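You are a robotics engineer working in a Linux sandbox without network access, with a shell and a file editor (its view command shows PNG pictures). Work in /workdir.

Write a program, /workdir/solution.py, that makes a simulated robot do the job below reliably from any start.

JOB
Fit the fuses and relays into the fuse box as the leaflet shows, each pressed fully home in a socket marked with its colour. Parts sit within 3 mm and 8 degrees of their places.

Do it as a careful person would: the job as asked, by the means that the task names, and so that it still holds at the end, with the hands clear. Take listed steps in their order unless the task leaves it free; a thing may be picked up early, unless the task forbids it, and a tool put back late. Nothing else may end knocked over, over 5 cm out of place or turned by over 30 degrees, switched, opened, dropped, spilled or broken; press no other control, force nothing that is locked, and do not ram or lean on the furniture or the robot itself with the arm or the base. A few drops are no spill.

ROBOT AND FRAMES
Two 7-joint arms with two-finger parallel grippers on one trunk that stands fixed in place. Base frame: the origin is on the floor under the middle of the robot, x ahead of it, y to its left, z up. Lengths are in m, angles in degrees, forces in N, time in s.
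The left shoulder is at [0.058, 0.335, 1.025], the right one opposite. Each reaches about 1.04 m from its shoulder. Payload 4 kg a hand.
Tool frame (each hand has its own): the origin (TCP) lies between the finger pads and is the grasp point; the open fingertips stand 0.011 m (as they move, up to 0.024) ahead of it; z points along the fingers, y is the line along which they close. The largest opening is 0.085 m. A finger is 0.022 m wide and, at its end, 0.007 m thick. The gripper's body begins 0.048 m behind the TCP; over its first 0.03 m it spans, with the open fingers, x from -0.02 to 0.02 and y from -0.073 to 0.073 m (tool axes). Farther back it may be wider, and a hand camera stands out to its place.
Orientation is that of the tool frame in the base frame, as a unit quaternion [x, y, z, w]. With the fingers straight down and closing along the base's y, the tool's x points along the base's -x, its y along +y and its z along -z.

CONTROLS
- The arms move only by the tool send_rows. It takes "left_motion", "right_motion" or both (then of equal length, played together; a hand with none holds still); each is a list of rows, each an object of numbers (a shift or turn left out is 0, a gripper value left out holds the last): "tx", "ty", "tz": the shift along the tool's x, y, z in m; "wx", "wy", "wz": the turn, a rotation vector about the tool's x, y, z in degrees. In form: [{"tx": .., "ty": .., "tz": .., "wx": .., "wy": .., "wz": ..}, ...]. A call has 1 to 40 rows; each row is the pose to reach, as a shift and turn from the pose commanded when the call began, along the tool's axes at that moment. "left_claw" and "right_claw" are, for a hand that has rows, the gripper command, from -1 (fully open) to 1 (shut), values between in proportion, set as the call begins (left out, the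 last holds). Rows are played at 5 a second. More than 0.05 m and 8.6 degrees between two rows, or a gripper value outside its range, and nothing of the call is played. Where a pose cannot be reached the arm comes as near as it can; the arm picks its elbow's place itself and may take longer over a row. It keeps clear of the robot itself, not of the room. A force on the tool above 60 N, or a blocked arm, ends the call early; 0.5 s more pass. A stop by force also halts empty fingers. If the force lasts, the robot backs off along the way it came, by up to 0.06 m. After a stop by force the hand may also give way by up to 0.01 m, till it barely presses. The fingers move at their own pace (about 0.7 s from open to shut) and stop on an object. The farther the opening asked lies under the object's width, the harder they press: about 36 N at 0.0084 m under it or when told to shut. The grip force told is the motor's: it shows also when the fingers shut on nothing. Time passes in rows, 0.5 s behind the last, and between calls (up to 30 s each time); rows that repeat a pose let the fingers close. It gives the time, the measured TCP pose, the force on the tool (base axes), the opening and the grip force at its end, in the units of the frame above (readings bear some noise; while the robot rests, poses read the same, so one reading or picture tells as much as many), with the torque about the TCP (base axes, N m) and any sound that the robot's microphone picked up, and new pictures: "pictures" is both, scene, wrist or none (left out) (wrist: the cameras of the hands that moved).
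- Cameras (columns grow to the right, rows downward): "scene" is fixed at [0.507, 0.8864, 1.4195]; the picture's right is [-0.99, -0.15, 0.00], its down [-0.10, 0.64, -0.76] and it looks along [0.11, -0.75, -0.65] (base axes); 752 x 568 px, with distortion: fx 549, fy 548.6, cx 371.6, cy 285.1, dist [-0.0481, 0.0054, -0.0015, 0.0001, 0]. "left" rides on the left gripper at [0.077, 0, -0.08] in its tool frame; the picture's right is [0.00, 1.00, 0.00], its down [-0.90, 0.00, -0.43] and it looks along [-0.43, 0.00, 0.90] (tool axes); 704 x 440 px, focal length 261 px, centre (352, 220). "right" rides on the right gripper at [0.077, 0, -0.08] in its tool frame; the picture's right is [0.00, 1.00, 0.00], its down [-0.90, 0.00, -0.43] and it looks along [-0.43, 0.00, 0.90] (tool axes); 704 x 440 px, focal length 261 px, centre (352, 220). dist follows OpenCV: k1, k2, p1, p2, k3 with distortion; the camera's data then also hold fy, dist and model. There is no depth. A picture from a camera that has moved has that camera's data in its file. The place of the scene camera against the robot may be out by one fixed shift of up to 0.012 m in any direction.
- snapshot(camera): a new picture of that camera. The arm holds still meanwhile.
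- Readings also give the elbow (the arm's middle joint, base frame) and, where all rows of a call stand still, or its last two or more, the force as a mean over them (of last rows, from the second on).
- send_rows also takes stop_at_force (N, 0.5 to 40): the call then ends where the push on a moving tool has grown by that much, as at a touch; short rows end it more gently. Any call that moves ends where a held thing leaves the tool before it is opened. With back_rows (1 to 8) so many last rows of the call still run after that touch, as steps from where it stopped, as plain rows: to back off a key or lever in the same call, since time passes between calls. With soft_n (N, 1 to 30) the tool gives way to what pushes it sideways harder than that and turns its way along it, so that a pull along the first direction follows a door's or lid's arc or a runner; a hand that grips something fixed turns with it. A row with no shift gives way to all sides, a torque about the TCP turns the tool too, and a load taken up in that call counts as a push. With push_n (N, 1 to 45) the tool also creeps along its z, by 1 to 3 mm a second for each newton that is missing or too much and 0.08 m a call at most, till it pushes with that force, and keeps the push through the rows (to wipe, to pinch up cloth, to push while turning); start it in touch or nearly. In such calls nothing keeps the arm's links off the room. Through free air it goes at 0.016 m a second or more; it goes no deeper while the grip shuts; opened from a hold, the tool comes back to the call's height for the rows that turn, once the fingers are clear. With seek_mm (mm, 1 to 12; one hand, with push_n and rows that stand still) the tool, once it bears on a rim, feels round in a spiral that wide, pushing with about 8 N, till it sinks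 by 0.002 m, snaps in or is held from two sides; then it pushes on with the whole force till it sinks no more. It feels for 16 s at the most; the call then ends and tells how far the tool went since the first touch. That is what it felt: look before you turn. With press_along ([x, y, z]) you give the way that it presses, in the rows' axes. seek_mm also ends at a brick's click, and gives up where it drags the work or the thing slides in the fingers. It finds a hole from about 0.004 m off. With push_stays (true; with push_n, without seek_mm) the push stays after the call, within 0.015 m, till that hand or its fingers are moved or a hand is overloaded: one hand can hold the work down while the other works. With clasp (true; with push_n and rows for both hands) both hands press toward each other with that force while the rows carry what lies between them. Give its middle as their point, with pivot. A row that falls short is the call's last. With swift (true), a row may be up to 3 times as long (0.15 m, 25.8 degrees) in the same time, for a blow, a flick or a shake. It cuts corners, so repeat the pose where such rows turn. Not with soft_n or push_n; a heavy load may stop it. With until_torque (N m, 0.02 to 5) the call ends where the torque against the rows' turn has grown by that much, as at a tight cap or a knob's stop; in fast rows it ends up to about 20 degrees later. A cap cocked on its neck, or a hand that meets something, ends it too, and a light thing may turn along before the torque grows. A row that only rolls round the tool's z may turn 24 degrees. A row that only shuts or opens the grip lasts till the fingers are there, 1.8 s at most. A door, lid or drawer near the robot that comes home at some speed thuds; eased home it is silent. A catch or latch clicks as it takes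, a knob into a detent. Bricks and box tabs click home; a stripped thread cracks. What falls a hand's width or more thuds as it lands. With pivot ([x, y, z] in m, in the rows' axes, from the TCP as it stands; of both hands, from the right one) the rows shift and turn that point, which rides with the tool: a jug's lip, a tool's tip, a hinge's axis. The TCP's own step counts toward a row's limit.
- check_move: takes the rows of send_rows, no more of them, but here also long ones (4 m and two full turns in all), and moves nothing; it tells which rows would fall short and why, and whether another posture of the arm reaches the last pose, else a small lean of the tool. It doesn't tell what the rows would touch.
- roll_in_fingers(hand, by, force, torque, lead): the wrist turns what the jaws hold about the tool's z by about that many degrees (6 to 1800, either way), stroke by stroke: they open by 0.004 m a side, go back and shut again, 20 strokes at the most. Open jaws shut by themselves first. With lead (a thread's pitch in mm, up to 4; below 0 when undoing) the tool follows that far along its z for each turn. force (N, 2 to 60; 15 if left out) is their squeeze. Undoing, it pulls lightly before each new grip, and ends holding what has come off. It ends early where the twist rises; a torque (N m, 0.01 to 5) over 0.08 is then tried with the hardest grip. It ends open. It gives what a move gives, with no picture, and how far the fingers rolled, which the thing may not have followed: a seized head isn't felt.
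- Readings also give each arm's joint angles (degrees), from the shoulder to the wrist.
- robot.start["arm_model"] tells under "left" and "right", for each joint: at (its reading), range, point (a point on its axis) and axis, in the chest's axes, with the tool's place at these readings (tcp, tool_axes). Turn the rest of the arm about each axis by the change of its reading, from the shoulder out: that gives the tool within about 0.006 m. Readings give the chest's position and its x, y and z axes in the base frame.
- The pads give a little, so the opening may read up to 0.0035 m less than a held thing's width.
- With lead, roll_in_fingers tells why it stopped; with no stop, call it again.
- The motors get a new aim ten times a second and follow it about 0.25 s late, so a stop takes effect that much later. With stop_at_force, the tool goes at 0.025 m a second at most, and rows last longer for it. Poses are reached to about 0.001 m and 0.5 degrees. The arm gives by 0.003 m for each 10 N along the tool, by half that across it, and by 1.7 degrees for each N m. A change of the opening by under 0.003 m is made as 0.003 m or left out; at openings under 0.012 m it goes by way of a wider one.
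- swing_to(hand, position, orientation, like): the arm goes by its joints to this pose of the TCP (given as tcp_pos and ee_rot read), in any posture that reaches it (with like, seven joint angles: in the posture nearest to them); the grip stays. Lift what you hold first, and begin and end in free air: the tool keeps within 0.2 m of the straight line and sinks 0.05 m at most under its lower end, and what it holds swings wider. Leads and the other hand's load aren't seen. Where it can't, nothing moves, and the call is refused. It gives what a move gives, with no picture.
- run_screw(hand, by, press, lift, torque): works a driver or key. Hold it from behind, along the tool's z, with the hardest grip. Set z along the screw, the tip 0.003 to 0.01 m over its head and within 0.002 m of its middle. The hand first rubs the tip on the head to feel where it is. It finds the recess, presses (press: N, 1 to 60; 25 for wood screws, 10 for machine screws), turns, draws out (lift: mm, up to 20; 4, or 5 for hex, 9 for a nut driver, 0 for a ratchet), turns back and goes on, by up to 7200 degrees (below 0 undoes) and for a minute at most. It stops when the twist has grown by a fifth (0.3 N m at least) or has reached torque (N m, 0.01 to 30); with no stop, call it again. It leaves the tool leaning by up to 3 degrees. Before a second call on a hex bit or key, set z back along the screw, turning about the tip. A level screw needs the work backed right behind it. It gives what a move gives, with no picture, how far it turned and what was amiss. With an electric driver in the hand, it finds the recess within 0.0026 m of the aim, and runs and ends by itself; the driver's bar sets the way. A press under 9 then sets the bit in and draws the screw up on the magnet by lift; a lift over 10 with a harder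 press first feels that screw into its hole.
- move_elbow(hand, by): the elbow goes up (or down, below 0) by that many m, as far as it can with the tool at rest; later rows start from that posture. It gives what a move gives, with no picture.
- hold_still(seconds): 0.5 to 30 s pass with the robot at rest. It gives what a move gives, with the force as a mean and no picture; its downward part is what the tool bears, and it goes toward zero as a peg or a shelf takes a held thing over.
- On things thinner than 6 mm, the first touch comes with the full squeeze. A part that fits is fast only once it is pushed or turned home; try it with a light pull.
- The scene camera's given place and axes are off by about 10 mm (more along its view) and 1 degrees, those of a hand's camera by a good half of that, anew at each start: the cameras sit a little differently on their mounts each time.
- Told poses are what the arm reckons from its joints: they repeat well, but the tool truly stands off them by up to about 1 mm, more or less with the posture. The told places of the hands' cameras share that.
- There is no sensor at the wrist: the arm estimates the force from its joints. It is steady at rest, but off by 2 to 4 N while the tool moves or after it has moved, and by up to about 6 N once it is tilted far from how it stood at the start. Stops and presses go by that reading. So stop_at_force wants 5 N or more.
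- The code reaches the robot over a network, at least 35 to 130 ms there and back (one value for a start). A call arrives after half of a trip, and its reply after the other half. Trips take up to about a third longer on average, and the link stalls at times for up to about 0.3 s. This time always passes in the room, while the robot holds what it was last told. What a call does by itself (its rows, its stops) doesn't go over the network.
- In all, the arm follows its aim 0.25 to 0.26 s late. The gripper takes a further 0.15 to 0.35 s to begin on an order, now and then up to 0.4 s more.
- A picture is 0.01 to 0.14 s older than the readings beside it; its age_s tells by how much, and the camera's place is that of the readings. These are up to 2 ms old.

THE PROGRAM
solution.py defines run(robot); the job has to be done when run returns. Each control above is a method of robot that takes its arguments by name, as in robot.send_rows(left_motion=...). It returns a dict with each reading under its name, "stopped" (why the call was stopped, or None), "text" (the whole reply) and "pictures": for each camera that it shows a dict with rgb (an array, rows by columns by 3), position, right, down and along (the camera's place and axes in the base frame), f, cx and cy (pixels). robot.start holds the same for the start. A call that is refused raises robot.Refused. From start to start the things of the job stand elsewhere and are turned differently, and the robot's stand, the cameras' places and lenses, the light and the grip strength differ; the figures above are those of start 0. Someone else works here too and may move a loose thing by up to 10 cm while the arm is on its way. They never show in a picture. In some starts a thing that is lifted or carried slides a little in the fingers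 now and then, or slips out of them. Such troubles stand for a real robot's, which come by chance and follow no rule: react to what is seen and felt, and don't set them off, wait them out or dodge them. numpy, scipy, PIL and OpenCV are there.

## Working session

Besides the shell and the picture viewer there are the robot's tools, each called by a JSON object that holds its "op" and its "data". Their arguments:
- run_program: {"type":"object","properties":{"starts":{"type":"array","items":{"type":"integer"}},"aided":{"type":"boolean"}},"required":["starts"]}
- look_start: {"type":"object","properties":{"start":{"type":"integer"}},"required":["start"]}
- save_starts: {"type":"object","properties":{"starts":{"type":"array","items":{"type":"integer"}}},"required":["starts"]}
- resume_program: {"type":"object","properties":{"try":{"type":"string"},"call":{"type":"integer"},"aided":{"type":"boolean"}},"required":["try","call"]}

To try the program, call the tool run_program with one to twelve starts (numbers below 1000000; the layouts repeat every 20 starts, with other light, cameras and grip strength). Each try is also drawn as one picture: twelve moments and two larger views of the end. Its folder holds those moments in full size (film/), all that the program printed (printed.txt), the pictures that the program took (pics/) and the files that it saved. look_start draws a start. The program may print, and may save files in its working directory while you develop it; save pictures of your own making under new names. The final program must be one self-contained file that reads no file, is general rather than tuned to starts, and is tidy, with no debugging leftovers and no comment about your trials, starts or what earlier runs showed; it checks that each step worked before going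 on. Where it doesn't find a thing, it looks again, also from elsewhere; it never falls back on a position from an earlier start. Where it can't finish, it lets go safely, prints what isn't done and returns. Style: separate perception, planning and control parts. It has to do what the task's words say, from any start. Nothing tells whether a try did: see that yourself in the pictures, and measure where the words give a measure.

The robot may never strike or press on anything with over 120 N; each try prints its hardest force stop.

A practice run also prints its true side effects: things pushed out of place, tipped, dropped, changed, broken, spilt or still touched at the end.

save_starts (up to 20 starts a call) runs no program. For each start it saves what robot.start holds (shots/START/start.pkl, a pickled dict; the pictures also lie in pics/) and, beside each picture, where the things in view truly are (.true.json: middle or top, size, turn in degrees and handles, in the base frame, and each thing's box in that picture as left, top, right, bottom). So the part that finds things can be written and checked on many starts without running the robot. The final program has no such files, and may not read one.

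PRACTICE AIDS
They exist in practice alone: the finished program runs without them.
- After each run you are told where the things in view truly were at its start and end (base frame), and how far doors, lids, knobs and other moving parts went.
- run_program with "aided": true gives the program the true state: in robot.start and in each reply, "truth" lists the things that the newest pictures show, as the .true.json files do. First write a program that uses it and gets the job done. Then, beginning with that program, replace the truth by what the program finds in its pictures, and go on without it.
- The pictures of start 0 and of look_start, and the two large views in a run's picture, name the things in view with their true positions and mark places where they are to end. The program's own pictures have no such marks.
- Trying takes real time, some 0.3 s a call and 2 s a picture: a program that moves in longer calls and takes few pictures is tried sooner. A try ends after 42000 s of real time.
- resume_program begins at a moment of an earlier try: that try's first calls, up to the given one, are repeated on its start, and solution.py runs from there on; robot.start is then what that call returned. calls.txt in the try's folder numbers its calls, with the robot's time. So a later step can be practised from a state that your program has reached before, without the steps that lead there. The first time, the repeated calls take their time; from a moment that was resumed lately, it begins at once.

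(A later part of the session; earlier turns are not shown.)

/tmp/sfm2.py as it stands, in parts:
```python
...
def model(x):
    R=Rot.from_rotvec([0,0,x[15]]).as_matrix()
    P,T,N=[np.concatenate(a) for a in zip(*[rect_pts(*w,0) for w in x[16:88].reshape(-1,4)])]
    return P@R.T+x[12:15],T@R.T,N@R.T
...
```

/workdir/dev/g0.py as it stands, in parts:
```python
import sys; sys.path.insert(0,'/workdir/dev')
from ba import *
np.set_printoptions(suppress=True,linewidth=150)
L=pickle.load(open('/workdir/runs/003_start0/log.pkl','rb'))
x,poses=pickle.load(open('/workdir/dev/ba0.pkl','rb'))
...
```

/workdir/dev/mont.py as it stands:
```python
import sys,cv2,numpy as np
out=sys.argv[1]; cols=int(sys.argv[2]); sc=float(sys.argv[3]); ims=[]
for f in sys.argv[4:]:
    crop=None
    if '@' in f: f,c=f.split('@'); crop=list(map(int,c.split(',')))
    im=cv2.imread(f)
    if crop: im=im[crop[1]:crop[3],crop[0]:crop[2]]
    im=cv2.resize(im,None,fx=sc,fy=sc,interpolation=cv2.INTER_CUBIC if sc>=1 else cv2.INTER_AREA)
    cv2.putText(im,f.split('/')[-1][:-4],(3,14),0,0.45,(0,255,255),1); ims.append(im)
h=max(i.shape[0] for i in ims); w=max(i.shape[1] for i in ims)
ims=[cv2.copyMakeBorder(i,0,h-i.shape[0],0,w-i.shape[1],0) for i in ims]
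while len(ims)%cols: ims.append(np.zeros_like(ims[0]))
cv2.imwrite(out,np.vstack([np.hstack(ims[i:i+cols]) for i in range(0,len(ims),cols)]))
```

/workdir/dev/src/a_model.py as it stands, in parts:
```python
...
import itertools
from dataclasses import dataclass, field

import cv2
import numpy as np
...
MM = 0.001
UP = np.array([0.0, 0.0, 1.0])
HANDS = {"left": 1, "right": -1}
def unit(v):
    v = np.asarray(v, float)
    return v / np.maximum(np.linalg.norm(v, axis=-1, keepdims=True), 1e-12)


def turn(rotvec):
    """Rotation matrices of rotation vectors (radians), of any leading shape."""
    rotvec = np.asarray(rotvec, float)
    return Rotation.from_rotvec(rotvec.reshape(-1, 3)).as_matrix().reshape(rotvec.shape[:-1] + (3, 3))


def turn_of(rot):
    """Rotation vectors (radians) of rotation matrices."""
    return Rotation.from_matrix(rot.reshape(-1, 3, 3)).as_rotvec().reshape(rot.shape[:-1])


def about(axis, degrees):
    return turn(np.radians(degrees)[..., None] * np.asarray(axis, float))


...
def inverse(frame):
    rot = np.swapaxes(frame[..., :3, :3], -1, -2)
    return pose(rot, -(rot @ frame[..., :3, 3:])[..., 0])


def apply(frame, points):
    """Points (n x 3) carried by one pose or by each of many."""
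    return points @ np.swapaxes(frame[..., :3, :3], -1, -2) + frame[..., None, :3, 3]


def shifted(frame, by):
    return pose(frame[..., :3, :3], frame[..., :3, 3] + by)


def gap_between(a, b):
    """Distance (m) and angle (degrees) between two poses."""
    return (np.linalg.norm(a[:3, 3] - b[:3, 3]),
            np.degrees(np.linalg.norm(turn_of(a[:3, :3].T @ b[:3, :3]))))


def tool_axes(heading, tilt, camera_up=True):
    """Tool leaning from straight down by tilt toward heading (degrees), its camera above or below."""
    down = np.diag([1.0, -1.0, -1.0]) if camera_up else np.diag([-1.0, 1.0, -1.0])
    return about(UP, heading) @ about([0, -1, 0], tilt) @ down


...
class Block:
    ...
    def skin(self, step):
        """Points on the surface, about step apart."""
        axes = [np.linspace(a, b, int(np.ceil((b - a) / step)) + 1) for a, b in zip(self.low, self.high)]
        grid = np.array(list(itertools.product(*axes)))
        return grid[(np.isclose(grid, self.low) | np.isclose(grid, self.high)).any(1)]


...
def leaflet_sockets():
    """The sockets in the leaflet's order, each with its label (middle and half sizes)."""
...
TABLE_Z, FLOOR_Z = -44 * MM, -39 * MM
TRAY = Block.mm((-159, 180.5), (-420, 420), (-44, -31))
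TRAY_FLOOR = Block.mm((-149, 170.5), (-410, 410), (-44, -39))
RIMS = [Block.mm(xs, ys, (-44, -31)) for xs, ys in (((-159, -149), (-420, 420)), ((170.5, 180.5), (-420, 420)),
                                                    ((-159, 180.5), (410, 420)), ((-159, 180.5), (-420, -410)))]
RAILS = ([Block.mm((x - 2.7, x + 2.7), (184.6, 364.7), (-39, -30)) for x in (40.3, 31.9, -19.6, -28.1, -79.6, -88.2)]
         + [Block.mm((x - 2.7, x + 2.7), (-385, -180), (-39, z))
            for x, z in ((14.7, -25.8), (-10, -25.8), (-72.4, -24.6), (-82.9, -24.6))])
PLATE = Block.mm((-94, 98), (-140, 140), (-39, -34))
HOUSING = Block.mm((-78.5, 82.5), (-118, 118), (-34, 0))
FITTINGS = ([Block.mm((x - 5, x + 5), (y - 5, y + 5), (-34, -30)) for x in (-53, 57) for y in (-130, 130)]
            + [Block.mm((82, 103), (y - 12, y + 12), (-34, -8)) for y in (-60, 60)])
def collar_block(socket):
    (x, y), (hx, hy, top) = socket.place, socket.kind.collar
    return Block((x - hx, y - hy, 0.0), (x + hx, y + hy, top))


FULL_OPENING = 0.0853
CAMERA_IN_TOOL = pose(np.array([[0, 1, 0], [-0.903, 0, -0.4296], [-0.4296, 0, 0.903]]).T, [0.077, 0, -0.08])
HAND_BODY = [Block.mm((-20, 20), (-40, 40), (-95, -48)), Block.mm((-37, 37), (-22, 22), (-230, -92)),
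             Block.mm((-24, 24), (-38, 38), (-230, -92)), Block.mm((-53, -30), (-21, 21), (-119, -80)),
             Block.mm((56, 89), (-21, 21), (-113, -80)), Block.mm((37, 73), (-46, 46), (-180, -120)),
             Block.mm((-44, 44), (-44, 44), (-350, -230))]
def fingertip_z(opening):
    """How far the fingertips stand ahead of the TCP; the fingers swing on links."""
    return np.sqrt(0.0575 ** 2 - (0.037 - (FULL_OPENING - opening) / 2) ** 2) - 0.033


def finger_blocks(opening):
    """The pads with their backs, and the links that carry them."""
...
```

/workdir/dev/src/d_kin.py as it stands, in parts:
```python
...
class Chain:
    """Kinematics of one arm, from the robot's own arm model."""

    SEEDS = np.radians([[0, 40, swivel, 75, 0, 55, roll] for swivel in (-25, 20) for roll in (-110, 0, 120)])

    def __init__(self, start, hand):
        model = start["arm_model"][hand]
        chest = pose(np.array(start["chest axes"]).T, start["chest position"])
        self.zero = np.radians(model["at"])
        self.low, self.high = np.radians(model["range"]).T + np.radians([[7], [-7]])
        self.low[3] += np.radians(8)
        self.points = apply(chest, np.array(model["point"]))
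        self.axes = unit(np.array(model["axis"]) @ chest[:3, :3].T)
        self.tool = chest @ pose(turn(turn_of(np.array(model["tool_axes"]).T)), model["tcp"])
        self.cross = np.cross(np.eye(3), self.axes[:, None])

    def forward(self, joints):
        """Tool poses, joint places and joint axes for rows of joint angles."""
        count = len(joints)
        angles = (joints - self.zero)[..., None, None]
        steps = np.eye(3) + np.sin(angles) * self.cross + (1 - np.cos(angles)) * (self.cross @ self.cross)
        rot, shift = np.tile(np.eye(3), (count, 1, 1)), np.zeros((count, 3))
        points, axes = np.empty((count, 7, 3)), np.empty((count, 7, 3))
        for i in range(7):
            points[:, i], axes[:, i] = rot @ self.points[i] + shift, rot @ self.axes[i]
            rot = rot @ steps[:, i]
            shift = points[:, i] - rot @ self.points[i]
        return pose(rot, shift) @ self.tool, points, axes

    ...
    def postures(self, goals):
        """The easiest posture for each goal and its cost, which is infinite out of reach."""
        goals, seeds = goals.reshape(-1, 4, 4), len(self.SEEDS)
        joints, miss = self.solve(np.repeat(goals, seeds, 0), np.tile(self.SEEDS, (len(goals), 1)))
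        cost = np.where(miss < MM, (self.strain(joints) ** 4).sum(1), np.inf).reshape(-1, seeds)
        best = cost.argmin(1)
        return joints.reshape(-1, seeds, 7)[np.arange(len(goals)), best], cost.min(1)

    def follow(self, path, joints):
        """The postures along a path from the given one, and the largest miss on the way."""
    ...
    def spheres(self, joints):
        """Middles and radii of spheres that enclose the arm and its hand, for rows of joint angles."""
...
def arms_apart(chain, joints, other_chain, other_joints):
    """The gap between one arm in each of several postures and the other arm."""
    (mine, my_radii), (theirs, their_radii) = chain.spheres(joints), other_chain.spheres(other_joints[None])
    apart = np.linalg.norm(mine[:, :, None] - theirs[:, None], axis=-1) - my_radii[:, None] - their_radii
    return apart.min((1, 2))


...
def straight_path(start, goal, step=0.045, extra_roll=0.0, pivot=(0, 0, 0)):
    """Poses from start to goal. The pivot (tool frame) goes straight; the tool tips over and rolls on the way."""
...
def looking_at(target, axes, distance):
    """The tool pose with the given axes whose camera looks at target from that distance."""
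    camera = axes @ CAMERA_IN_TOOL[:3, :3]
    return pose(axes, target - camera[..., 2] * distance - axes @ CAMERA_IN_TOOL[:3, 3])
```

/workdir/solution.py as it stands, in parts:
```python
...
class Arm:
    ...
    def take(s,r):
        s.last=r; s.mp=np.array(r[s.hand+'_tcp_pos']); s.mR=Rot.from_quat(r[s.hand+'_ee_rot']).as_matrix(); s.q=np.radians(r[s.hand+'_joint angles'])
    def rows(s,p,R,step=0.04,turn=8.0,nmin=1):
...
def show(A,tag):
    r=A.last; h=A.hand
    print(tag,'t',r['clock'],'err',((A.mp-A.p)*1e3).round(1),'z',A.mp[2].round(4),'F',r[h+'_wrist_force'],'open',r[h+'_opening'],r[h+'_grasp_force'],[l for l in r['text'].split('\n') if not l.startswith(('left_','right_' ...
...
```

```bash
cd /workdir
cat > dev/build.py <<'E'
import sys,glob
files=sorted(glob.glob('/workdir/dev/src/*.py'))
src=''.join(open(f).read() for f in files)
open('/workdir/dev/sol.py','w').write(src)
for extra in sys.argv[1:]: src+=open('/workdir/dev/%s.py'%extra).read()
open('/workdir/solution.py','w').write(src)
print(len(src.splitlines()),'lines')
E
cat > dev/src/b_box.py <<'E'


# ======================================================================================
# Perception: pictures, the box, the cameras' mounts
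# ======================================================================================

def nudged(frame, by):
    """The frame moved by a shift and a turn (six numbers) along its own axes."""
    return frame @ pose(turn(by[..., 3:]), by[..., :3])


def sample(image, pixels):
    """The image's values at pixel places of any leading shape."""
    flat = np.nan_to_num(pixels).reshape(-1, 2).astype(np.float32)
    grid = np.pad(flat, ((0, -len(flat) % 512 + 512), (0, 0))).reshape(-1, 512, 2)
    values = cv2.remap(image, grid, None, cv2.INTER_LINEAR, borderMode=cv2.BORDER_REPLICATE)
    return values.reshape((-1,) + image.shape[2:])[:len(flat)].reshape(pixels.shape[:-1] + image.shape[2:])


class View:
    """A hand camera's picture. camera is its pose in the box frame; free marks what the robot does not hide."""

    def __init__(self, picture, camera):
        self.camera, self.focal = camera, picture["f"]
        self.centre = np.array([picture["cx"], picture["cy"]]) - 0.5
        self.rgb = picture["rgb"]
        self.colour = cv2.GaussianBlur(self.rgb.astype(np.float32), (0, 0), 0.6)
        self.light = self.colour.max(2)
        self.free = np.pad(np.ones(np.subtract(self.light.shape, 6), np.float32), 3)

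    def project(self, points, camera=None):
        """Pixel places of points; those behind the camera land far outside the picture."""
        camera = self.camera if camera is None else camera
        local = (points - camera[:3, 3]) @ camera[:3, :3]
        return local[..., :2] * self.focal / np.maximum(local[..., 2:], 1e-4) + self.centre

    def on_level(self, pixels, z):
        """The points at height z that the pixels show."""
        rays = np.concatenate([(pixels - self.centre) / self.focal, np.ones(np.shape(pixels)[:-1] + (1,))], -1)
        rays = rays @ self.camera[:3, :3].T
        return self.camera[:3, 3] + rays * (z - self.camera[2, 3]) / np.minimum(rays[..., 2:], -1e-6)

    def sees(self, points):
        return sample(self.free, self.project(points)) > 0.99

    def silhouette(self, blocks, frame=np.eye(4), margin=0):
        """The pixels that the blocks cover."""
        mask = np.zeros(self.light.shape, np.uint8)
        for block in blocks:
            corners = apply(frame, block.corners)
            if ((corners - self.camera[:3, 3]) @ self.camera[:3, 2]).min() > 0.002:
                cv2.fillConvexPoly(mask, cv2.convexHull(np.int32(self.project(corners) * 8)), 1, shift=3)
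        return cv2.dilate(mask, np.ones((2 * margin + 1,) * 2, np.uint8)) > 0

    def hide(self, blocks, frame, margin):
        self.free[self.silhouette(blocks, frame, margin)] = 0

    def hide_spheres(self, middles, radii):
        depths = (middles - self.camera[:3, 3]) @ self.camera[:3, 2]
        for pixel, depth, radius in zip(self.project(middles), depths, radii):
            if depth > radius:
                size = radius / depth * np.hypot(self.focal, np.linalg.norm(pixel - self.centre))
                cv2.circle(self.free, tuple(int(c) for c in pixel), int(size), 0, -1)


class Outline:
    """Points along straight edges of a model, each with a neighbour along the edge and one toward its dark side."""

    def __init__(self, edges, count):
        start, end, dark = (np.array(column, float) for column in zip(*edges))
        share = np.linspace(0.17, 0.83, count)[:, None, None]
        self.points = (start + share * (end - start)).reshape(-1, 3)
        self.ahead = self.points + 0.1 * MM * np.tile(unit(end - start), (count, 1))
        self.aside = self.points + 0.1 * MM * np.tile(dark, (count, 1))

    def find(self, view, camera, reach):
        """The edges as seen within reach (pixels) of where the camera pose (model frame) puts them."""
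        pixels = view.project(self.points, camera)
        along = unit(view.project(self.ahead, camera) - pixels)
        across = along[:, ::-1] * [-1, 1]
        across *= np.sign(((view.project(self.aside, camera) - pixels) * across).sum(1, keepdims=True))
        steps = np.arange(-reach - 0.75, reach + 0.8, 0.25)
        lines = pixels[:, None] + steps[:, None] * across[:, None]
        profile = np.mean([sample(view.light, lines + side * along[:, None]) for side in (-1, 0, 1)], 0)
        drop, steps = profile[:, :-6] - profile[:, 6:], steps[3:-3]
        offset, strength = peak(drop * np.exp(-0.5 * (steps / reach) ** 2), drop, steps)
        keep = strength > 12
        return Edges(view, self.points[keep], (pixels + offset[:, None] * across)[keep], across[keep])


def peak(ranking, values, steps):
    """Place (between steps) and height of the peak of values that ranks first, along the last axis."""
    index = np.clip(ranking.argmax(-1), 1, len(steps) - 2)
    before, top, after = (np.take_along_axis(values, index[..., None] + k, -1)[..., 0] for k in (-1, 0, 1))
    between = np.clip(0.5 * (before - after) / np.minimum(before - 2 * top + after, -1e-6), -1, 1)
    return steps[index] + between * (steps[1] - steps[0]), top


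@dataclass
class Edges:
    """Model points with the pixel lines on which they were seen."""
    view: View
    points: np.ndarray
    pixels: np.ndarray
    across: np.ndarray

    def misses(self, camera):
        return ((self.view.project(self.points, camera) - self.pixels) * self.across).sum(1)

    def only(self, keep):
        return Edges(self.view, self.points[keep], self.pixels[keep], self.across[keep])


def label_edges(socket):
    x, y, hx, hy = socket.label
    return ([((x + s * hx, y - hy, 0), (x + s * hx, y + hy, 0), (s, 0, 0)) for s in (1, -1)]
            + [((x - hx, y + s * hy, 0), (x + hx, y + s * hy, 0), (0, s, 0)) for s in (1, -1)])


LABELS = Outline([edge for socket in leaflet_sockets() for edge in label_edges(socket)], 4)


def pad_outline(opening):
    """The edges of the finger pads that stand dark against whatever the hand's camera looks at."""
    y, z, x = opening / 2, fingertip_z(opening), 11 * MM
    return Outline([edge for s in (1, -1) for edge in (((x, s * y, z), (-x, s * y, z), (0, s, 0)),
                                                       ((-x, s * y, z), (-x, s * y, z - 0.02), (1, 0, 0)))], 8)


def in_line_of_sight(eye, points, blocks):
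    """Which points no block hides from the eye."""
    low, high = (np.array(side)[:, None] for side in zip(*((b.low, b.high) for b in blocks)))
    ray = points - eye
    ends = np.stack([low - eye, high - eye]) / np.where(np.abs(ray) < 1e-9, 1e-9, ray)
    enter, leave = ends.min(0).max(-1), ends.max(0).min(-1)
    return ~((enter < leave) & (enter < 0.999) & (leave > 0)).any(0)


def search_box(view, heights, yaws):
    """The pose (in the view's frame) at which the pattern of labels matches best, and how well."""
    cell, half = 2 * MM, np.array([0.078, 0.116])
    pattern = np.zeros(np.int32(2 * half / cell * 4), np.float32)
    for socket in leaflet_sockets():
        middle, size = np.split(np.array(socket.label), 2)
        (x0, y0), (x1, y1) = np.int32(np.round((half + [middle - size, middle + size]) / cell * 4))
        pattern[x0:x1, y0:y1] = 1
    pattern = cv2.GaussianBlur(cv2.resize(pattern, None, fx=0.25, fy=0.25, interpolation=cv2.INTER_AREA), (0, 0), 0.8)
    middle = view.on_level(view.centre, 0.0)
    xs, ys = np.arange(-0.25, 0.25, cell), np.arange(-0.36, 0.36, cell)
    grid = np.stack(np.meshgrid(xs, ys, [0.0], indexing="ij"), -1)[:, :, 0]
    best = (-1.0, None)
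    for z, yaw in itertools.product(heights, yaws):
        plane = pose(about(UP, yaw), middle + z * UP)
        flat = sample(view.light, view.project(grid, inverse(plane) @ view.camera))
        flat = flat - cv2.GaussianBlur(flat, (0, 0), 6)
        _, score, _, (j, i) = cv2.minMaxLoc(cv2.matchTemplate(flat, pattern, cv2.TM_CCOEFF_NORMED))
        if score > best[0]:
            best = (score, plane @ pose(place=[*(np.array([xs[i], ys[j]]) + half - cell / 2), 0]))
    return best[1], best[0]


def fit_to_labels(view, blocks, reaches=(4, 2.5, 1.5), trust=2 * MM):
    """Sets the view's camera pose by the labels that it shows. Returns their edges, or None if too few match."""
    guess, move = view.camera, np.zeros(6)
    doubt = np.array([1, 1, 1, 3, 3, 3]) * trust
    shown = view.sees(LABELS.points) & in_line_of_sight(guess[:3, 3], LABELS.points, blocks)
    for reach in reaches:
        edges = LABELS.find(view, nudged(guess, move), reach)
        edges = edges.only(view.sees(edges.points) & in_line_of_sight(guess[:3, 3], edges.points, blocks))
        if len(edges.points) < 25:
            return None
        move = least_squares(lambda m: np.r_[edges.misses(nudged(guess, m)), 0.5 * m / doubt], move,
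                             loss="cauchy", f_scale=reach / 5, x_scale=doubt).x
    close = np.abs(edges.misses(nudged(guess, move))) < 0.7
    if close.sum() < max(25, 0.4 * shown.sum()):
        return None
    view.camera = nudged(guess, move)
    return edges.only(close)


def calibrate(sights, opening):
    """The camera's mount and the robot's base in the box frame, from (told tool pose, label edges) pairs.

    The finger pads, seen in the same pictures, pin the mount down once it is roughly known.
    """
    base = sights[0][1].view.camera @ inverse(sights[0][0] @ CAMERA_IN_TOOL)
    doubt = np.repeat([0.03, 0.02, 0.03, 0.02], 3)
    move, pads = np.zeros(12), []

    def frames(m):
        return nudged(CAMERA_IN_TOOL, m[:6]), nudged(np.eye(4), m[6:]) @ base

    def misses(m):
        mount, stand = frames(m)
        return np.concatenate([edges.misses(stand @ tool @ mount) for tool, edges in sights]
                              + [2 * edges.misses(mount) for edges in pads] + [m / doubt, stand[2, :2] / 0.0004])

    for reach in (6, 3, 2, None):
        move = least_squares(misses, move, loss="soft_l1", f_scale=0.5, x_scale=doubt).x
        if reach:
            pads = [pad_outline(opening).find(edges.view, frames(move)[0], reach) for _, edges in sights]
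    return (*frames(move), float(np.median(np.abs(misses(move)))))
E
python3 - <<'E'
s=open('/workdir/dev/src/d_kin.py').read()
s=s.replace('''    """Kinematics of one arm, from the robot's own arm model."""''','''    """Kinematics of one arm, from the robot's own arm model. base is the robot's pose in the box frame."""''')
s=s.replace('''    def __init__(self, start, hand):
        model''','''    def __init__(self, start, hand, base):
        self.base = base
        model''')
s=s.replace('''        rot, shift = np.tile(np.eye(3), (count, 1, 1)), np.zeros((count, 3))
''','''        rot, shift = np.tile(self.base[:3, :3], (count, 1, 1)), self.base[:3, 3]
''')
s+='''

@lru_cache(maxsize=64)
def hand_cloud(opening_mm, fine):
    """Points on the hand's surface (tool frame); the fine cloud is dense on the pads."""
    pads, links = finger_blocks(opening_mm * MM)
    steps = (2.5 * MM, 7 * MM, 8 * MM) if fine else (12 * MM, 25 * MM, 25 * MM)
    return np.vstack([block.skin(step) for blocks, step in zip((pads, links, HAND_BODY), steps) for block in blocks])


class Terrain:
    """A height map of the table, the tray, the box and the parts, in the box frame."""

    ORIGIN, SIZE = np.array([-0.35, -0.85]), (750, 1700)

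    def __init__(self, heights=None):
        if heights is None:
            xs = self.ORIGIN[0] + MM * np.arange(self.SIZE[0], dtype=np.float32)
            leaflet = np.clip((xs - TRAY.high[0]) * 1.7, 0, 0.27)
            self.heights = np.repeat((TABLE_Z + leaflet)[:, None], self.SIZE[1], 1).astype(np.float32)
            self.add([TRAY_FLOOR, PLATE, HOUSING, *RIMS, *RAILS, *FITTINGS, *map(collar_block, leaflet_sockets())])
        else:
            self.heights = heights

    def cells(self, points):
        index = np.int32((points[..., :2] - self.ORIGIN) / MM + 0.5)
        return np.clip(index[..., 0], 0, self.SIZE[0] - 1), np.clip(index[..., 1], 0, self.SIZE[1] - 1)

    def add(self, blocks, frame=np.eye(4)):
        for block in blocks:
            corners = apply(frame, block.corners)
            outline = cv2.convexHull(np.stack(self.cells(corners)[::-1], 1))
            left, top, width, height = cv2.boundingRect(outline)
            mask = cv2.fillConvexPoly(np.zeros((height, width), np.uint8), outline - [left, top], 1) > 0
            patch = self.heights[top:top + height, left:left + width]
            patch[mask] = np.maximum(patch[mask], corners[:, 2].max())

    def with_parts(self, parts):
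        terrain = Terrain(self.heights.copy())
        for part in parts:
            terrain.add([part.kind.body, part.kind.plug], part.frame)
        return terrain

    def widened(self, by):
        return Terrain(cv2.dilate(self.heights, np.ones((2 * round(by / MM) + 1,) * 2, np.uint8)))

    def under(self, points):
        return self.heights[self.cells(points)]

    def clearance(self, frames, cloud):
        """How far the cloud, carried by each frame, could sink before it touches."""
        gaps = []
        for some in np.array_split(frames, len(frames) * len(cloud) // 500000 + 1):
            points = apply(some, cloud)
            gaps.append((points[..., 2] - self.under(points)).min(-1))
        return np.concatenate(gaps)


def arched(path, terrain, cloud, margin=0.025):
    """The path raised clear of the terrain, leaving its first pose and reaching its last one vertically."""
    need = np.maximum(margin - terrain.clearance(path, cloud), 0)
    order = np.arange(len(path))
    lift = np.maximum(need[None] - 0.012 * np.maximum(np.abs(order - order[:, None]) - 1, 0), 0).max(1)
    poses = [path[0]]
    for target in [*shifted(path, lift[:, None] * UP), path[-1]]:
        distance, angle = gap_between(poses[-1], target)
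        if distance > 0.048:
            pieces = int(distance / 0.04) + 1
            way = (target - poses[-1])[:3, 3]
            poses += [shifted(poses[-1], way * k / pieces) for k in range(1, pieces)]
        if distance > 0.1 * MM or angle > 0.02:
            poses.append(target)
    return np.array(poses[1:] + [path[-1]])


def routes(chain, joints, start, goal, terrain, cloud):
    """Ways from start to goal that the arm should be able to follow, the plainest first, with its postures."""
    middle = (start[:3, 3] + goal[:3, 3]) / 2
    detour = np.array([min(middle[0], -0.08), middle[1], max(middle[2], 0.14)])
    rolls = (0, 2 * np.pi, -2 * np.pi)
    ways = [straight_path(start, goal, extra_roll=roll) for roll in rolls]
    stops = [pose(tool_axes(heading, 20), detour) for heading in (0, 70, -70)]
    detours = [np.concatenate([straight_path(start, stop, extra_roll=a), straight_path(stop, goal, extra_roll=b)])
               for stop in stops for a in rolls for b in rolls]
    for way in sorted(ways, key=len)[:2] + sorted(detours, key=len)[:8]:
        path = arched(np.concatenate([start[None], way]), terrain, cloud)
        trail, miss = chain.follow(path, joints)
        if miss < 0.012:
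            yield path, trail
'''
open('/workdir/dev/src/d_kin.py','w').write(s)
s=open('/workdir/dev/src/a_model.py').read()
s=s.replace("from dataclasses import dataclass, field\n","from dataclasses import dataclass, field\nfrom functools import lru_cache\n")
open('/workdir/dev/src/a_model.py','w').write(s)
E
cat > dev/src/f_arm.py <<'E'


# ======================================================================================
# Control: one arm
# ======================================================================================

class Hitch(Exception):
    """A step did not go as planned; the job recovers and tries again."""


class Arm:
    """One arm with its hand and camera. Poses and forces are in the box frame."""

    def __init__(self, robot, hand, base):
        self.robot, self.hand, self.side = robot, hand, HANDS[hand]
        self.chain = Chain(robot.start, hand, base)
        self.mount, self.mask_margin = CAMERA_IN_TOOL, 20
        self.other = None
        self.reading = robot.start

    def read(self, name):
        return np.array(self.reading[f"{self.hand}_{name}"])

    @property
    def told(self):
        """The tool's pose in the robot's base frame."""
        return pose(Rotation.from_quat(self.read("ee_rot")).as_matrix(), self.read("tcp_pos"))

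    @property
    def pose(self):
        return self.chain.base @ self.told

    @property
    def joints(self):
        return np.radians(self.read("joint angles"))

    @property
    def opening(self):
        return float(self.read("opening"))

    @property
    def force(self):
        return self.chain.base[:3, :3] @ self.read("wrist_force")

    @property
    def rest(self):
        return inverse(inverse(self.chain.base)) @ pose(tool_axes(-25 * self.side, 20), [0.42, 0.5 * self.side, 0.98])

    def rows(self, path):
        steps = inverse(self.pose) @ path
        values = np.hstack([steps[:, :3, 3], np.degrees(turn_of(steps[:, :3, :3]))])
        return {f"{self.hand}_motion": [dict(zip(("tx", "ty", "tz", "wx", "wy", "wz"), row)) for row in values.tolist()]}

    def send(self, path, opening=None, **options):
        """One call along the path. An opening of 0 grips."""
        if opening is not None:
            options[f"{self.hand}_claw"] = float(np.clip(1 - 2 * opening / FULL_OPENING, -1, 1))
        self.reading = self.robot.send_rows(**self.rows(np.array(path)), **options)
        return self.reading

    def play(self, path, opening=None):
        """Follows a path through free air, in as many calls as it takes."""
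        while len(path):
            turned = np.array([gap_between(self.pose, p)[1] for p in path[:40]])
            count = int(np.argmax(np.r_[turned, 180] > 165))
            if self.send(path[:count], opening)["stopped"] or gap_between(self.pose, path[count - 1])[0] > 0.012:
                raise Hitch(f"the {self.hand} arm did not get where it was sent ({self.reading['stopped']})")
            path = path[count:]

    def reaches(self, path):
        """Asks the robot whether the arm can follow the path."""
        some = np.array(path)[::-1][::len(path) // 40 + 1][::-1]
        return "fall short" not in self.robot.check_move(**self.rows(some))["text"]

    def travel(self, goal, terrain, load=np.empty((0, 3)), opening=None, then=(), insist=True):
        """Goes to the goal over everything in the way, in a posture that also reaches the poses in then."""
        wide = terrain.widened(0.028)
        widths = {round(width / MM) for width in (self.opening, opening) if width is not None}
        cloud = np.vstack([load] + [hand_cloud(width, False) for width in widths])
        for path, trail in routes(self.chain, self.joints, self.pose, goal, wide, cloud):
            if arms_apart(self.chain, trail, self.other.chain, self.other.joints).min() < 0.015:
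                if not insist or gap_between(self.other.pose, self.other.rest)[0] < 0.02:
                    continue
                self.other.travel(self.other.rest, terrain, insist=False)
            if self.reaches([*path, *then]):
                return self.play(path, opening)
        raise Hitch(f"no way for the {self.hand} arm")

    def look(self):
        picture = self.robot.snapshot(camera=self.hand)["pictures"][self.hand]
        view = View(picture, self.pose @ self.mount)
        pads, links = finger_blocks(self.opening)
        view.hide(pads, self.pose, self.mask_margin)
        view.hide(links + HAND_BODY[:1], self.pose, self.mask_margin + 4)
        middles, radii = self.other.chain.spheres(self.other.joints[None])
        view.hide_spheres(middles[0], radii)
        return view
E
cat > dev/src/g_job.py <<'E'


# ======================================================================================
# Control: the job
# ======================================================================================

class Job:
    def __init__(self, robot):
        first_guess = pose(place=[-0.68, 0.0, -0.78])
        self.arms = [Arm(robot, hand, first_guess) for hand in HANDS]
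        self.arms[0].other, self.arms[1].other = self.arms[::-1]
        self.sockets = leaflet_sockets()
        self.bare = Terrain()
        self.parts = []

    @property
    def terrain(self):
        return self.bare.with_parts(self.parts)

    @property
    def standing(self):
        """What stands on the box and may hide its labels."""
        return [collar_block(socket) for socket in self.sockets]

    def find_box(self, arm):
        """Looks along the table until the box is found, and takes its frame for both arms."""
        for y in (0.0, 0.25, -0.25, 0.1, -0.1):
            arm.travel(looking_at(np.array([-0.04, y, 0]), tool_axes(0, 25), 0.3), self.terrain, opening=FULL_OPENING)
            view = arm.look()
            box, score = search_box(view, np.arange(-0.05, 0.051, 0.0125), np.arange(-30, 31, 3))
            view.camera = inverse(box) @ view.camera
            found = fit_to_labels(view, self.standing, trust=0.01)
            dbg("find_box", box=box, score=score, found=found is not None)
            if found:
                for each in self.arms:
                    each.chain.base = inverse(box) @ each.chain.base
                return
        raise Hitch("the fuse box was not found")

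    def calibrate(self, arm):
        """Views the labels from several sides to learn where the arm's camera really sits."""
        sights = []
        for heading, tilt, distance in ((0, 25, 0.2), (-65, 25, 0.2), (-65, 55, 0.2), (0, 55, 0.21), (0, 0, 0.21),
                                        (30, 25, 0.19)):
            goal = looking_at(np.array([-0.02, 0.0, 0]), tool_axes(heading * arm.side, tilt), distance)
            arm.travel(goal, self.terrain, opening=FULL_OPENING)
            view = arm.look()
            box, score = search_box(view, np.arange(-0.03, 0.031, 0.0075), (-2, 0, 2))
            view.camera = inverse(box) @ view.camera
            edges = fit_to_labels(view, self.standing, trust=0.01)
            dbg("calib", box=box, score=score, n_edges=edges and len(edges.points), hand=arm.hand)
            if edges:
                sights.append((arm.told, edges))
        if len(sights) < 4:
            raise Hitch("the labels were not seen well enough")
        arm.mount, arm.chain.base, miss = calibrate(sights, arm.opening)
        arm.mask_margin = 3
        dbg("calibrated", hand=arm.hand, mount=arm.mount, base=arm.chain.base, miss=miss)
        print(arm.hand, len(sights), miss, arm.mount[:3, 3], arm.chain.base[:3, 3])

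    def survey(self, arm):
        views = []
        for x, y in ((0.09, 0.08), (-0.1, 0.13), (0.05, 0.24), (-0.1, 0.34), (0.05, 0.44), (-0.1, 0.52)):
            goal = looking_at(np.array([x, y * arm.side, FLOOR_Z]), tool_axes(0, 25), 0.235)
            arm.travel(goal, self.terrain, opening=FULL_OPENING)
            views.append(arm.look())
            dbg("survey", hand=arm.hand, camera=views[-1].camera)
        return views

    def do(self):
        self.find_box(self.arms[0])
        for arm in self.arms:
            self.calibrate(arm)
            self.survey(arm)


def run(robot):
    Job(robot).do()
E
sed -i 's/inverse(inverse(self.chain.base)) @/self.chain.base @/' dev/src/f_arm.py
cat > dev/debug.py <<'E'


# ---- development wrapper
import pickle as _pk, time as _tm, traceback as _tb
_LOG = []
_N = [0]
def dbg(tag, **kw): _LOG.append(dict(tag=tag, n=_N[0], **kw))
class _Spy:
    def __init__(s, robot):
        s._r = robot; s.start = robot.start; s.Refused = robot.Refused; s._keep('start', {}, robot.start)
    def _keep(s, name, kw, r):
        c = {k: v for k, v in r.items() if k != 'pictures'}
        c['pictures'] = {k: {a: (b if a != 'rgb' else None) for a, b in p.items()} for k, p in r.get('pictures', {}).items()}
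        _LOG.append(dict(call=name, n=_N[0], args=kw, reply=c, cpu=_tm.process_time(), wall=_tm.time()))
    def __getattr__(s, name):
        def f(**kw):
            _N[0] += 1
            r = getattr(s._r, name)(**kw); s._keep(name, kw, r); return r
        return f
_run = run
def run(robot):
    try: _run(_Spy(robot))
    except Exception: print(_tb.format_exc())
    finally:
        _pk.dump(_LOG, open('log.pkl', 'wb'))
        print('calls', _N[0], 'cpu %.0f' % _tm.process_time(), 'wall %.0f' % (_tm.time() - _LOG[0]['wall']), 'began', _tm.ctime(_LOG[0]['wall']))
E
python3 dev/build.py debug
cat > /tmp/t.py <<'E'
import sys,time,pickle; sys.path.insert(0,'/workdir/dev')
from sol import *
np.set_printoptions(suppress=True,linewidth=150,precision=4)
L=pickle.load(open('/workdir/runs/003_start0/log.pkl','rb'))
base=pose(place=[-0.68,0,-0.78])
blocks=[collar_block(s) for s in leaflet_sockets()]
for hand in HANDS:
  sights=[]
  for l in L:
    if l['tag']!='box' or l['hand']!=hand: continue
    r=l['read']; told=pose(Rotation.from_quat(r[hand+'_ee_rot']).as_matrix(),r[hand+'_tcp_pos'])
    v=View(l['pic'],base@told@CAMERA_IN_TOOL)
    pads,links=finger_blocks(0.0853); v.hide(pads+links,base@told,20)
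    t=time.time(); box,sc=search_box(v,np.arange(-0.03,0.031,0.0075),(-2,0,2)); t1=time.time()
    v.camera=inverse(box)@v.camera
    e=fit_to_labels(v,blocks,trust=0.01)
    print(hand,box[:3,3],round(sc,2),e and len(e.points),round(t1-t,2),round(time.time()-t1,2))
    if e: sights.append((told,e))
  for ss in (sights,sights[2:8],sights[5:]):
    t=time.time(); m,b,miss=calibrate(ss,0.0853); print(m[:3,3],turn_of(CAMERA_IN_TOOL[:3,:3].T@m[:3,:3]),inverse(b)[:3,3],turn_of(b[:3,:3]),miss,time.time()-t)
  v=sights[3][1].view; im=cv2.resize(v.rgb,None,fx=2,fy=2,interpolation=cv2.INTER_CUBIC)
  v.camera=m; s=v.silhouette(pads+links+HAND_BODY[:1]); im[cv2.Canny(cv2.resize(np.uint8(s)*255,None,fx=2,fy=2),50,100)>0]=(255,0,0)
  e=pad_outline(0.0853).find(v,m,2); print(e.misses(m).round(1))
  cv2.imwrite(f'/tmp/{hand}.png',im[...,::-1])
E
python3 /tmp/t.py && python3 dev/mont.py /tmp/m.png 1 1 /tmp/left.png@0,400,1408,880 /tmp/right.png@0,400,1408,880
```

```text
857 lines
left [0.0109 0.0751 0.    ] 0.67 245 0.14 0.02
left [0.0147 0.0752 0.    ] 0.61 229 0.14 0.02
left [0.0012 0.0667 0.    ] 0.58 199 0.14 0.01
left [0.0034 0.0653 0.    ] 0.53 163 0.13 0.02
left [0.0027 0.0648 0.    ] 0.57 157 0.14 0.02
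left [0.0033 0.067  0.    ] 0.58 261 0.14 0.02
left [0.0026 0.0651 0.    ] 0.58 240 0.14 0.02
left [0.0043 0.0634 0.    ] 0.58 209 0.13 0.02
left [ 0.0025  0.0699 -0.    ] 0.45 114 0.13 0.02
left [0.0111 0.0626 0.    ] 0.53 188 0.13 0.02
left [0.011  0.0589 0.    ] 0.61 243 0.13 0.02
[ 0.0817 -0.0027 -0.0804] [-0.0034 -0.0071  0.0118] [0.6871 0.0695 0.7837] [-0.0024 -0.0008  0.0037] 0.33072476093699943 0.13586926460266113
[ 0.0817 -0.0033 -0.0802] [-0.0049 -0.0029  0.0116] [0.687  0.0694 0.7829] [ 0.0001 -0.      0.004 ] 0.31234786514038776 0.10957145690917969
[ 0.0816 -0.0029 -0.0804] [-0.0029 -0.0049  0.013 ] [0.6871 0.0691 0.7836] [-0.0012 -0.      0.0052] 0.3665902857934019 0.09688138961791992
[-0.5  1.   0.1 -0.2 -0.1  2.   0.2 -0.1 -0.3  0.3 -0.1 -0.1  0.3 -0.1  0.1 -0.1  0.1 -0.  -0.   0.1 -0.1 -0.3  0.  -0.1 -0.1]
right [0.0066 0.075  0.0075] 0.66 245 0.12 0.02
right [0.0054 0.075  0.0075] 0.63 238 0.13 0.02
right [0.0108 0.0684 0.0075] 0.67 272 0.13 0.02
right [0.0087 0.0673 0.0075] 0.5 174 0.13 0.02
right [0.0089 0.0711 0.0075] 0.54 172 0.13 0.02
right [0.0109 0.0707 0.0075] 0.57 264 0.13 0.02
right [0.0093 0.0668 0.0075] 0.56 248 0.13 0.02
right [0.0064 0.0689 0.0075] 0.57 218 0.14 0.02
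right [0.0125 0.0683 0.0075] 0.57 260 0.14 0.02
right [0.0046 0.0655 0.0075] 0.59 253 0.14 0.02
right [0.0049 0.0671 0.0075] 0.6 232 0.13 0.02
[ 0.0721 -0.003  -0.0733] [ 0.0052 -0.0007 -0.0053] [0.6886 0.07   0.7836] [0.0007 0.0025 0.0017] 0.2987795692681907 0.1413404941558838
[ 0.0721 -0.0029 -0.0734] [ 0.0059 -0.0017 -0.0053] [0.6886 0.07   0.7839] [0.0005 0.0038 0.0015] 0.2964164936654367 0.10499382019042969
[ 0.0722 -0.0029 -0.0732] [ 0.0042 -0.0014 -0.0043] [0.6886 0.0701 0.7834] [0.0002 0.0008 0.0023] 0.31108837006800505 0.09311819076538086
[ 0.1  0.1 -0.2  0.7  0.3 -0.   0.4  0.3 -0.   0.4  0.4 -0.1  0.1  0.3 -0.1 -0.   0.3 -0.   0.3  0.1  0.4 -0.1  0.4  1.3 -0.1 -0.5]
```

View /tmp/m.png

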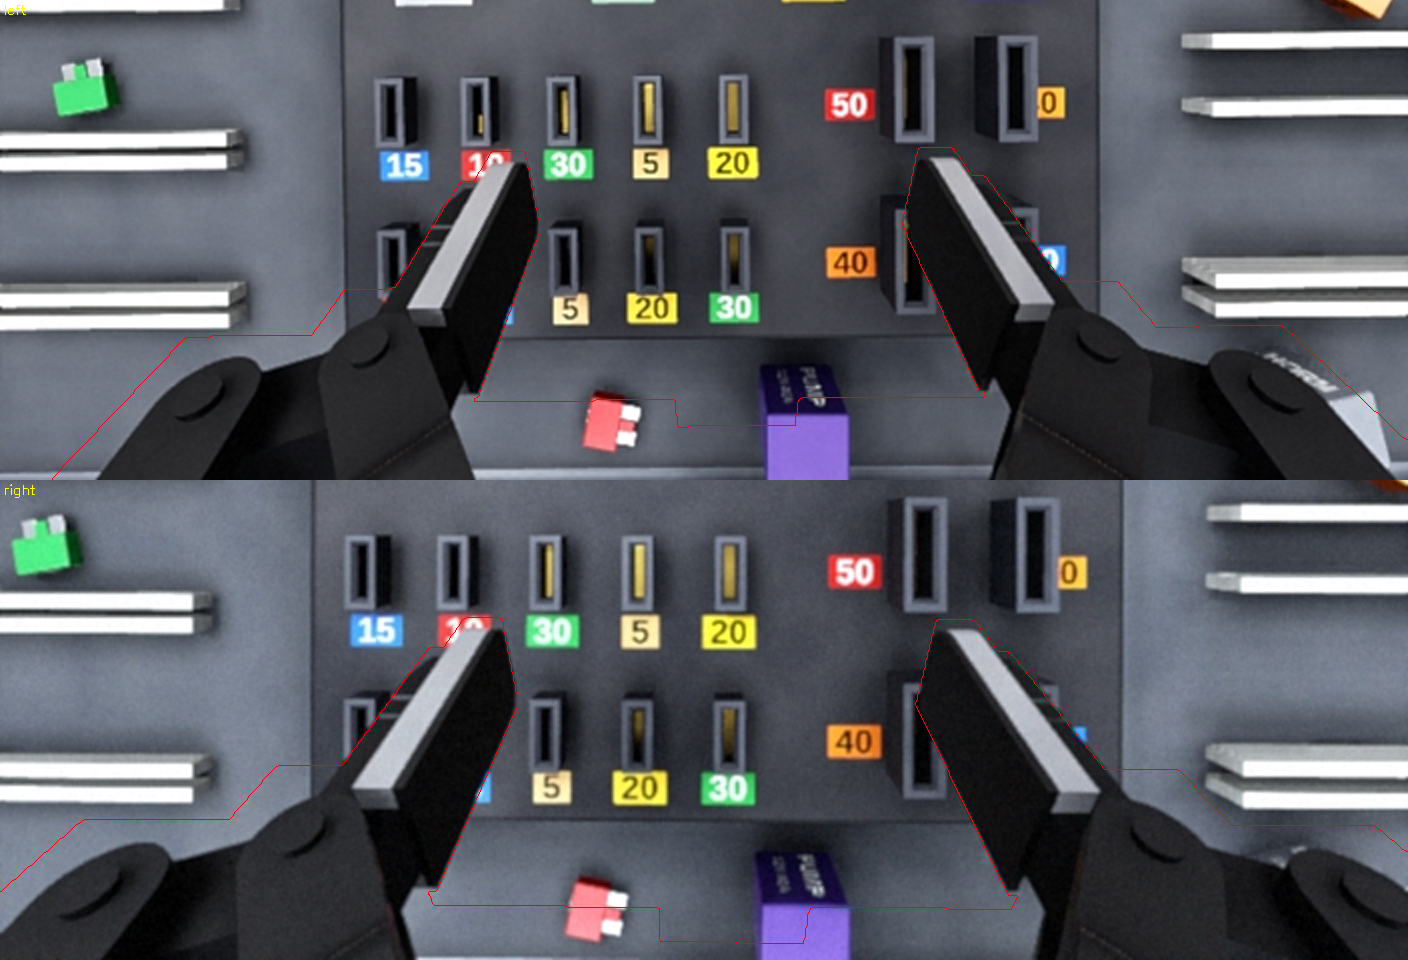

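```bash
cd /workdir && cat >> /tmp/t.py <<'E'
  l=[l for l in L if l['tag']=='finger' and l['hand']==hand][0]
  v=View(pickle.load(open('/workdir/shots/0/start.pkl','rb'))['pictures'][hand] if 0 else [l for l in L if l['tag']=='tray' and l['hand']==hand][-2]['pic'],m)
  for k,(x0,y0) in enumerate(((185,255),(430,255))):
    im=cv2.resize((np.clip(v.rgb[y0:y0+150,x0:x0+105]/255.,0,1)**0.6*255).astype(np.uint8),None,fx=6,fy=6,interpolation=cv2.INTER_CUBIC)
    for c in pads[0].corners.tolist()+pads[2].corners.tolist():
        u=(v.project(np.array(c))-[x0,y0]+0.5)*6-0.5; cv2.circle(im,tuple(int(a) for a in u),2,(255,0,0),-1)
    cv2.imwrite(f'/tmp/{hand}{k}.png',im[...,::-1])
E
python3 /tmp/t.py >/dev/null && python3 dev/mont.py /tmp/m.png 2 1 /tmp/right0.png /tmp/right1.png
```

```text
(no output)
```

View /tmp/m.png

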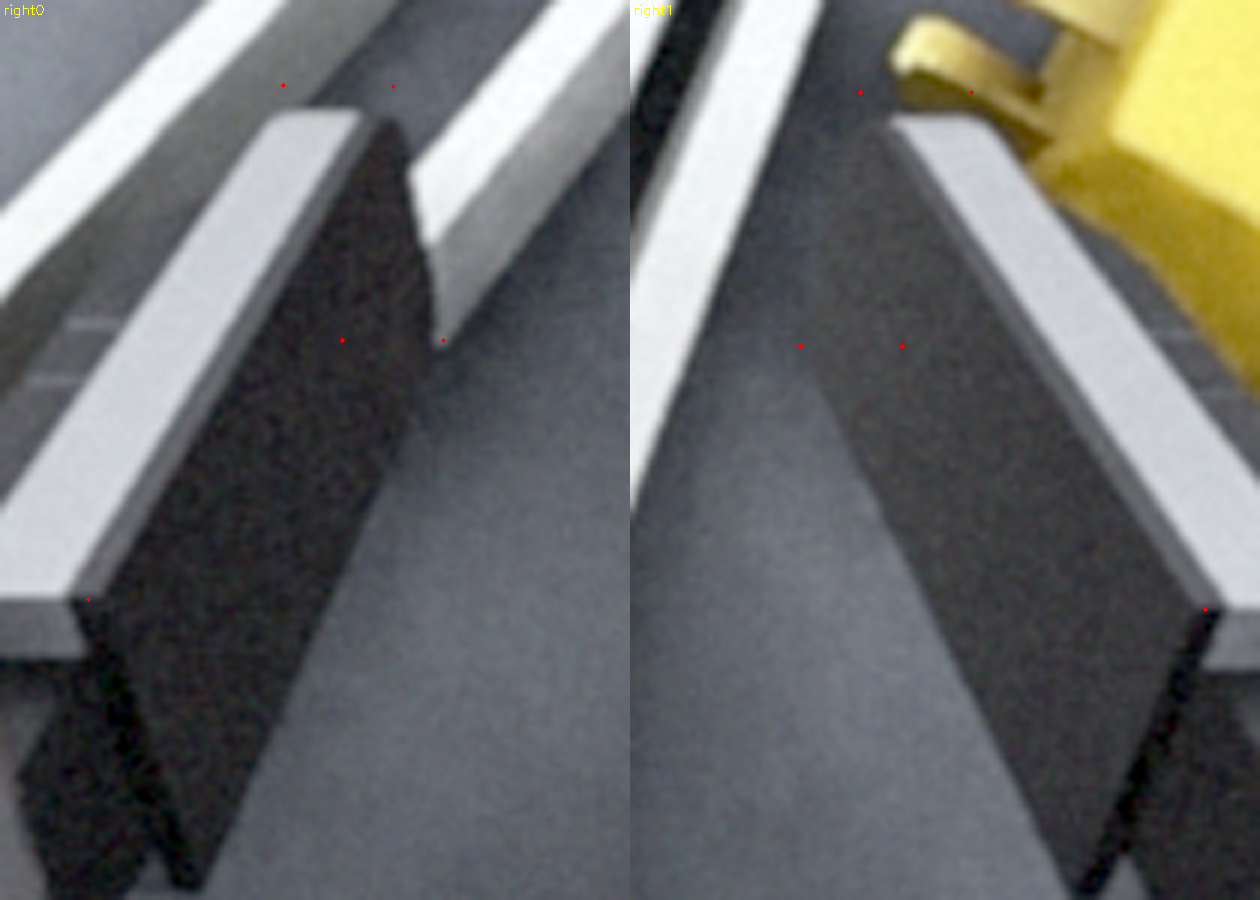

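```bash
cd /workdir && sed -i 's/((-x, s \* y, z), (-x, s \* y, z - 0.02), (1, 0, 0)))\], 8)/((-x, s * y, z), (-x, s * y, z - 0.03), (1, 0, 0)))], 8)/' dev/src/b_box.py && python3 dev/build.py debug
```

```text
857 lines
```

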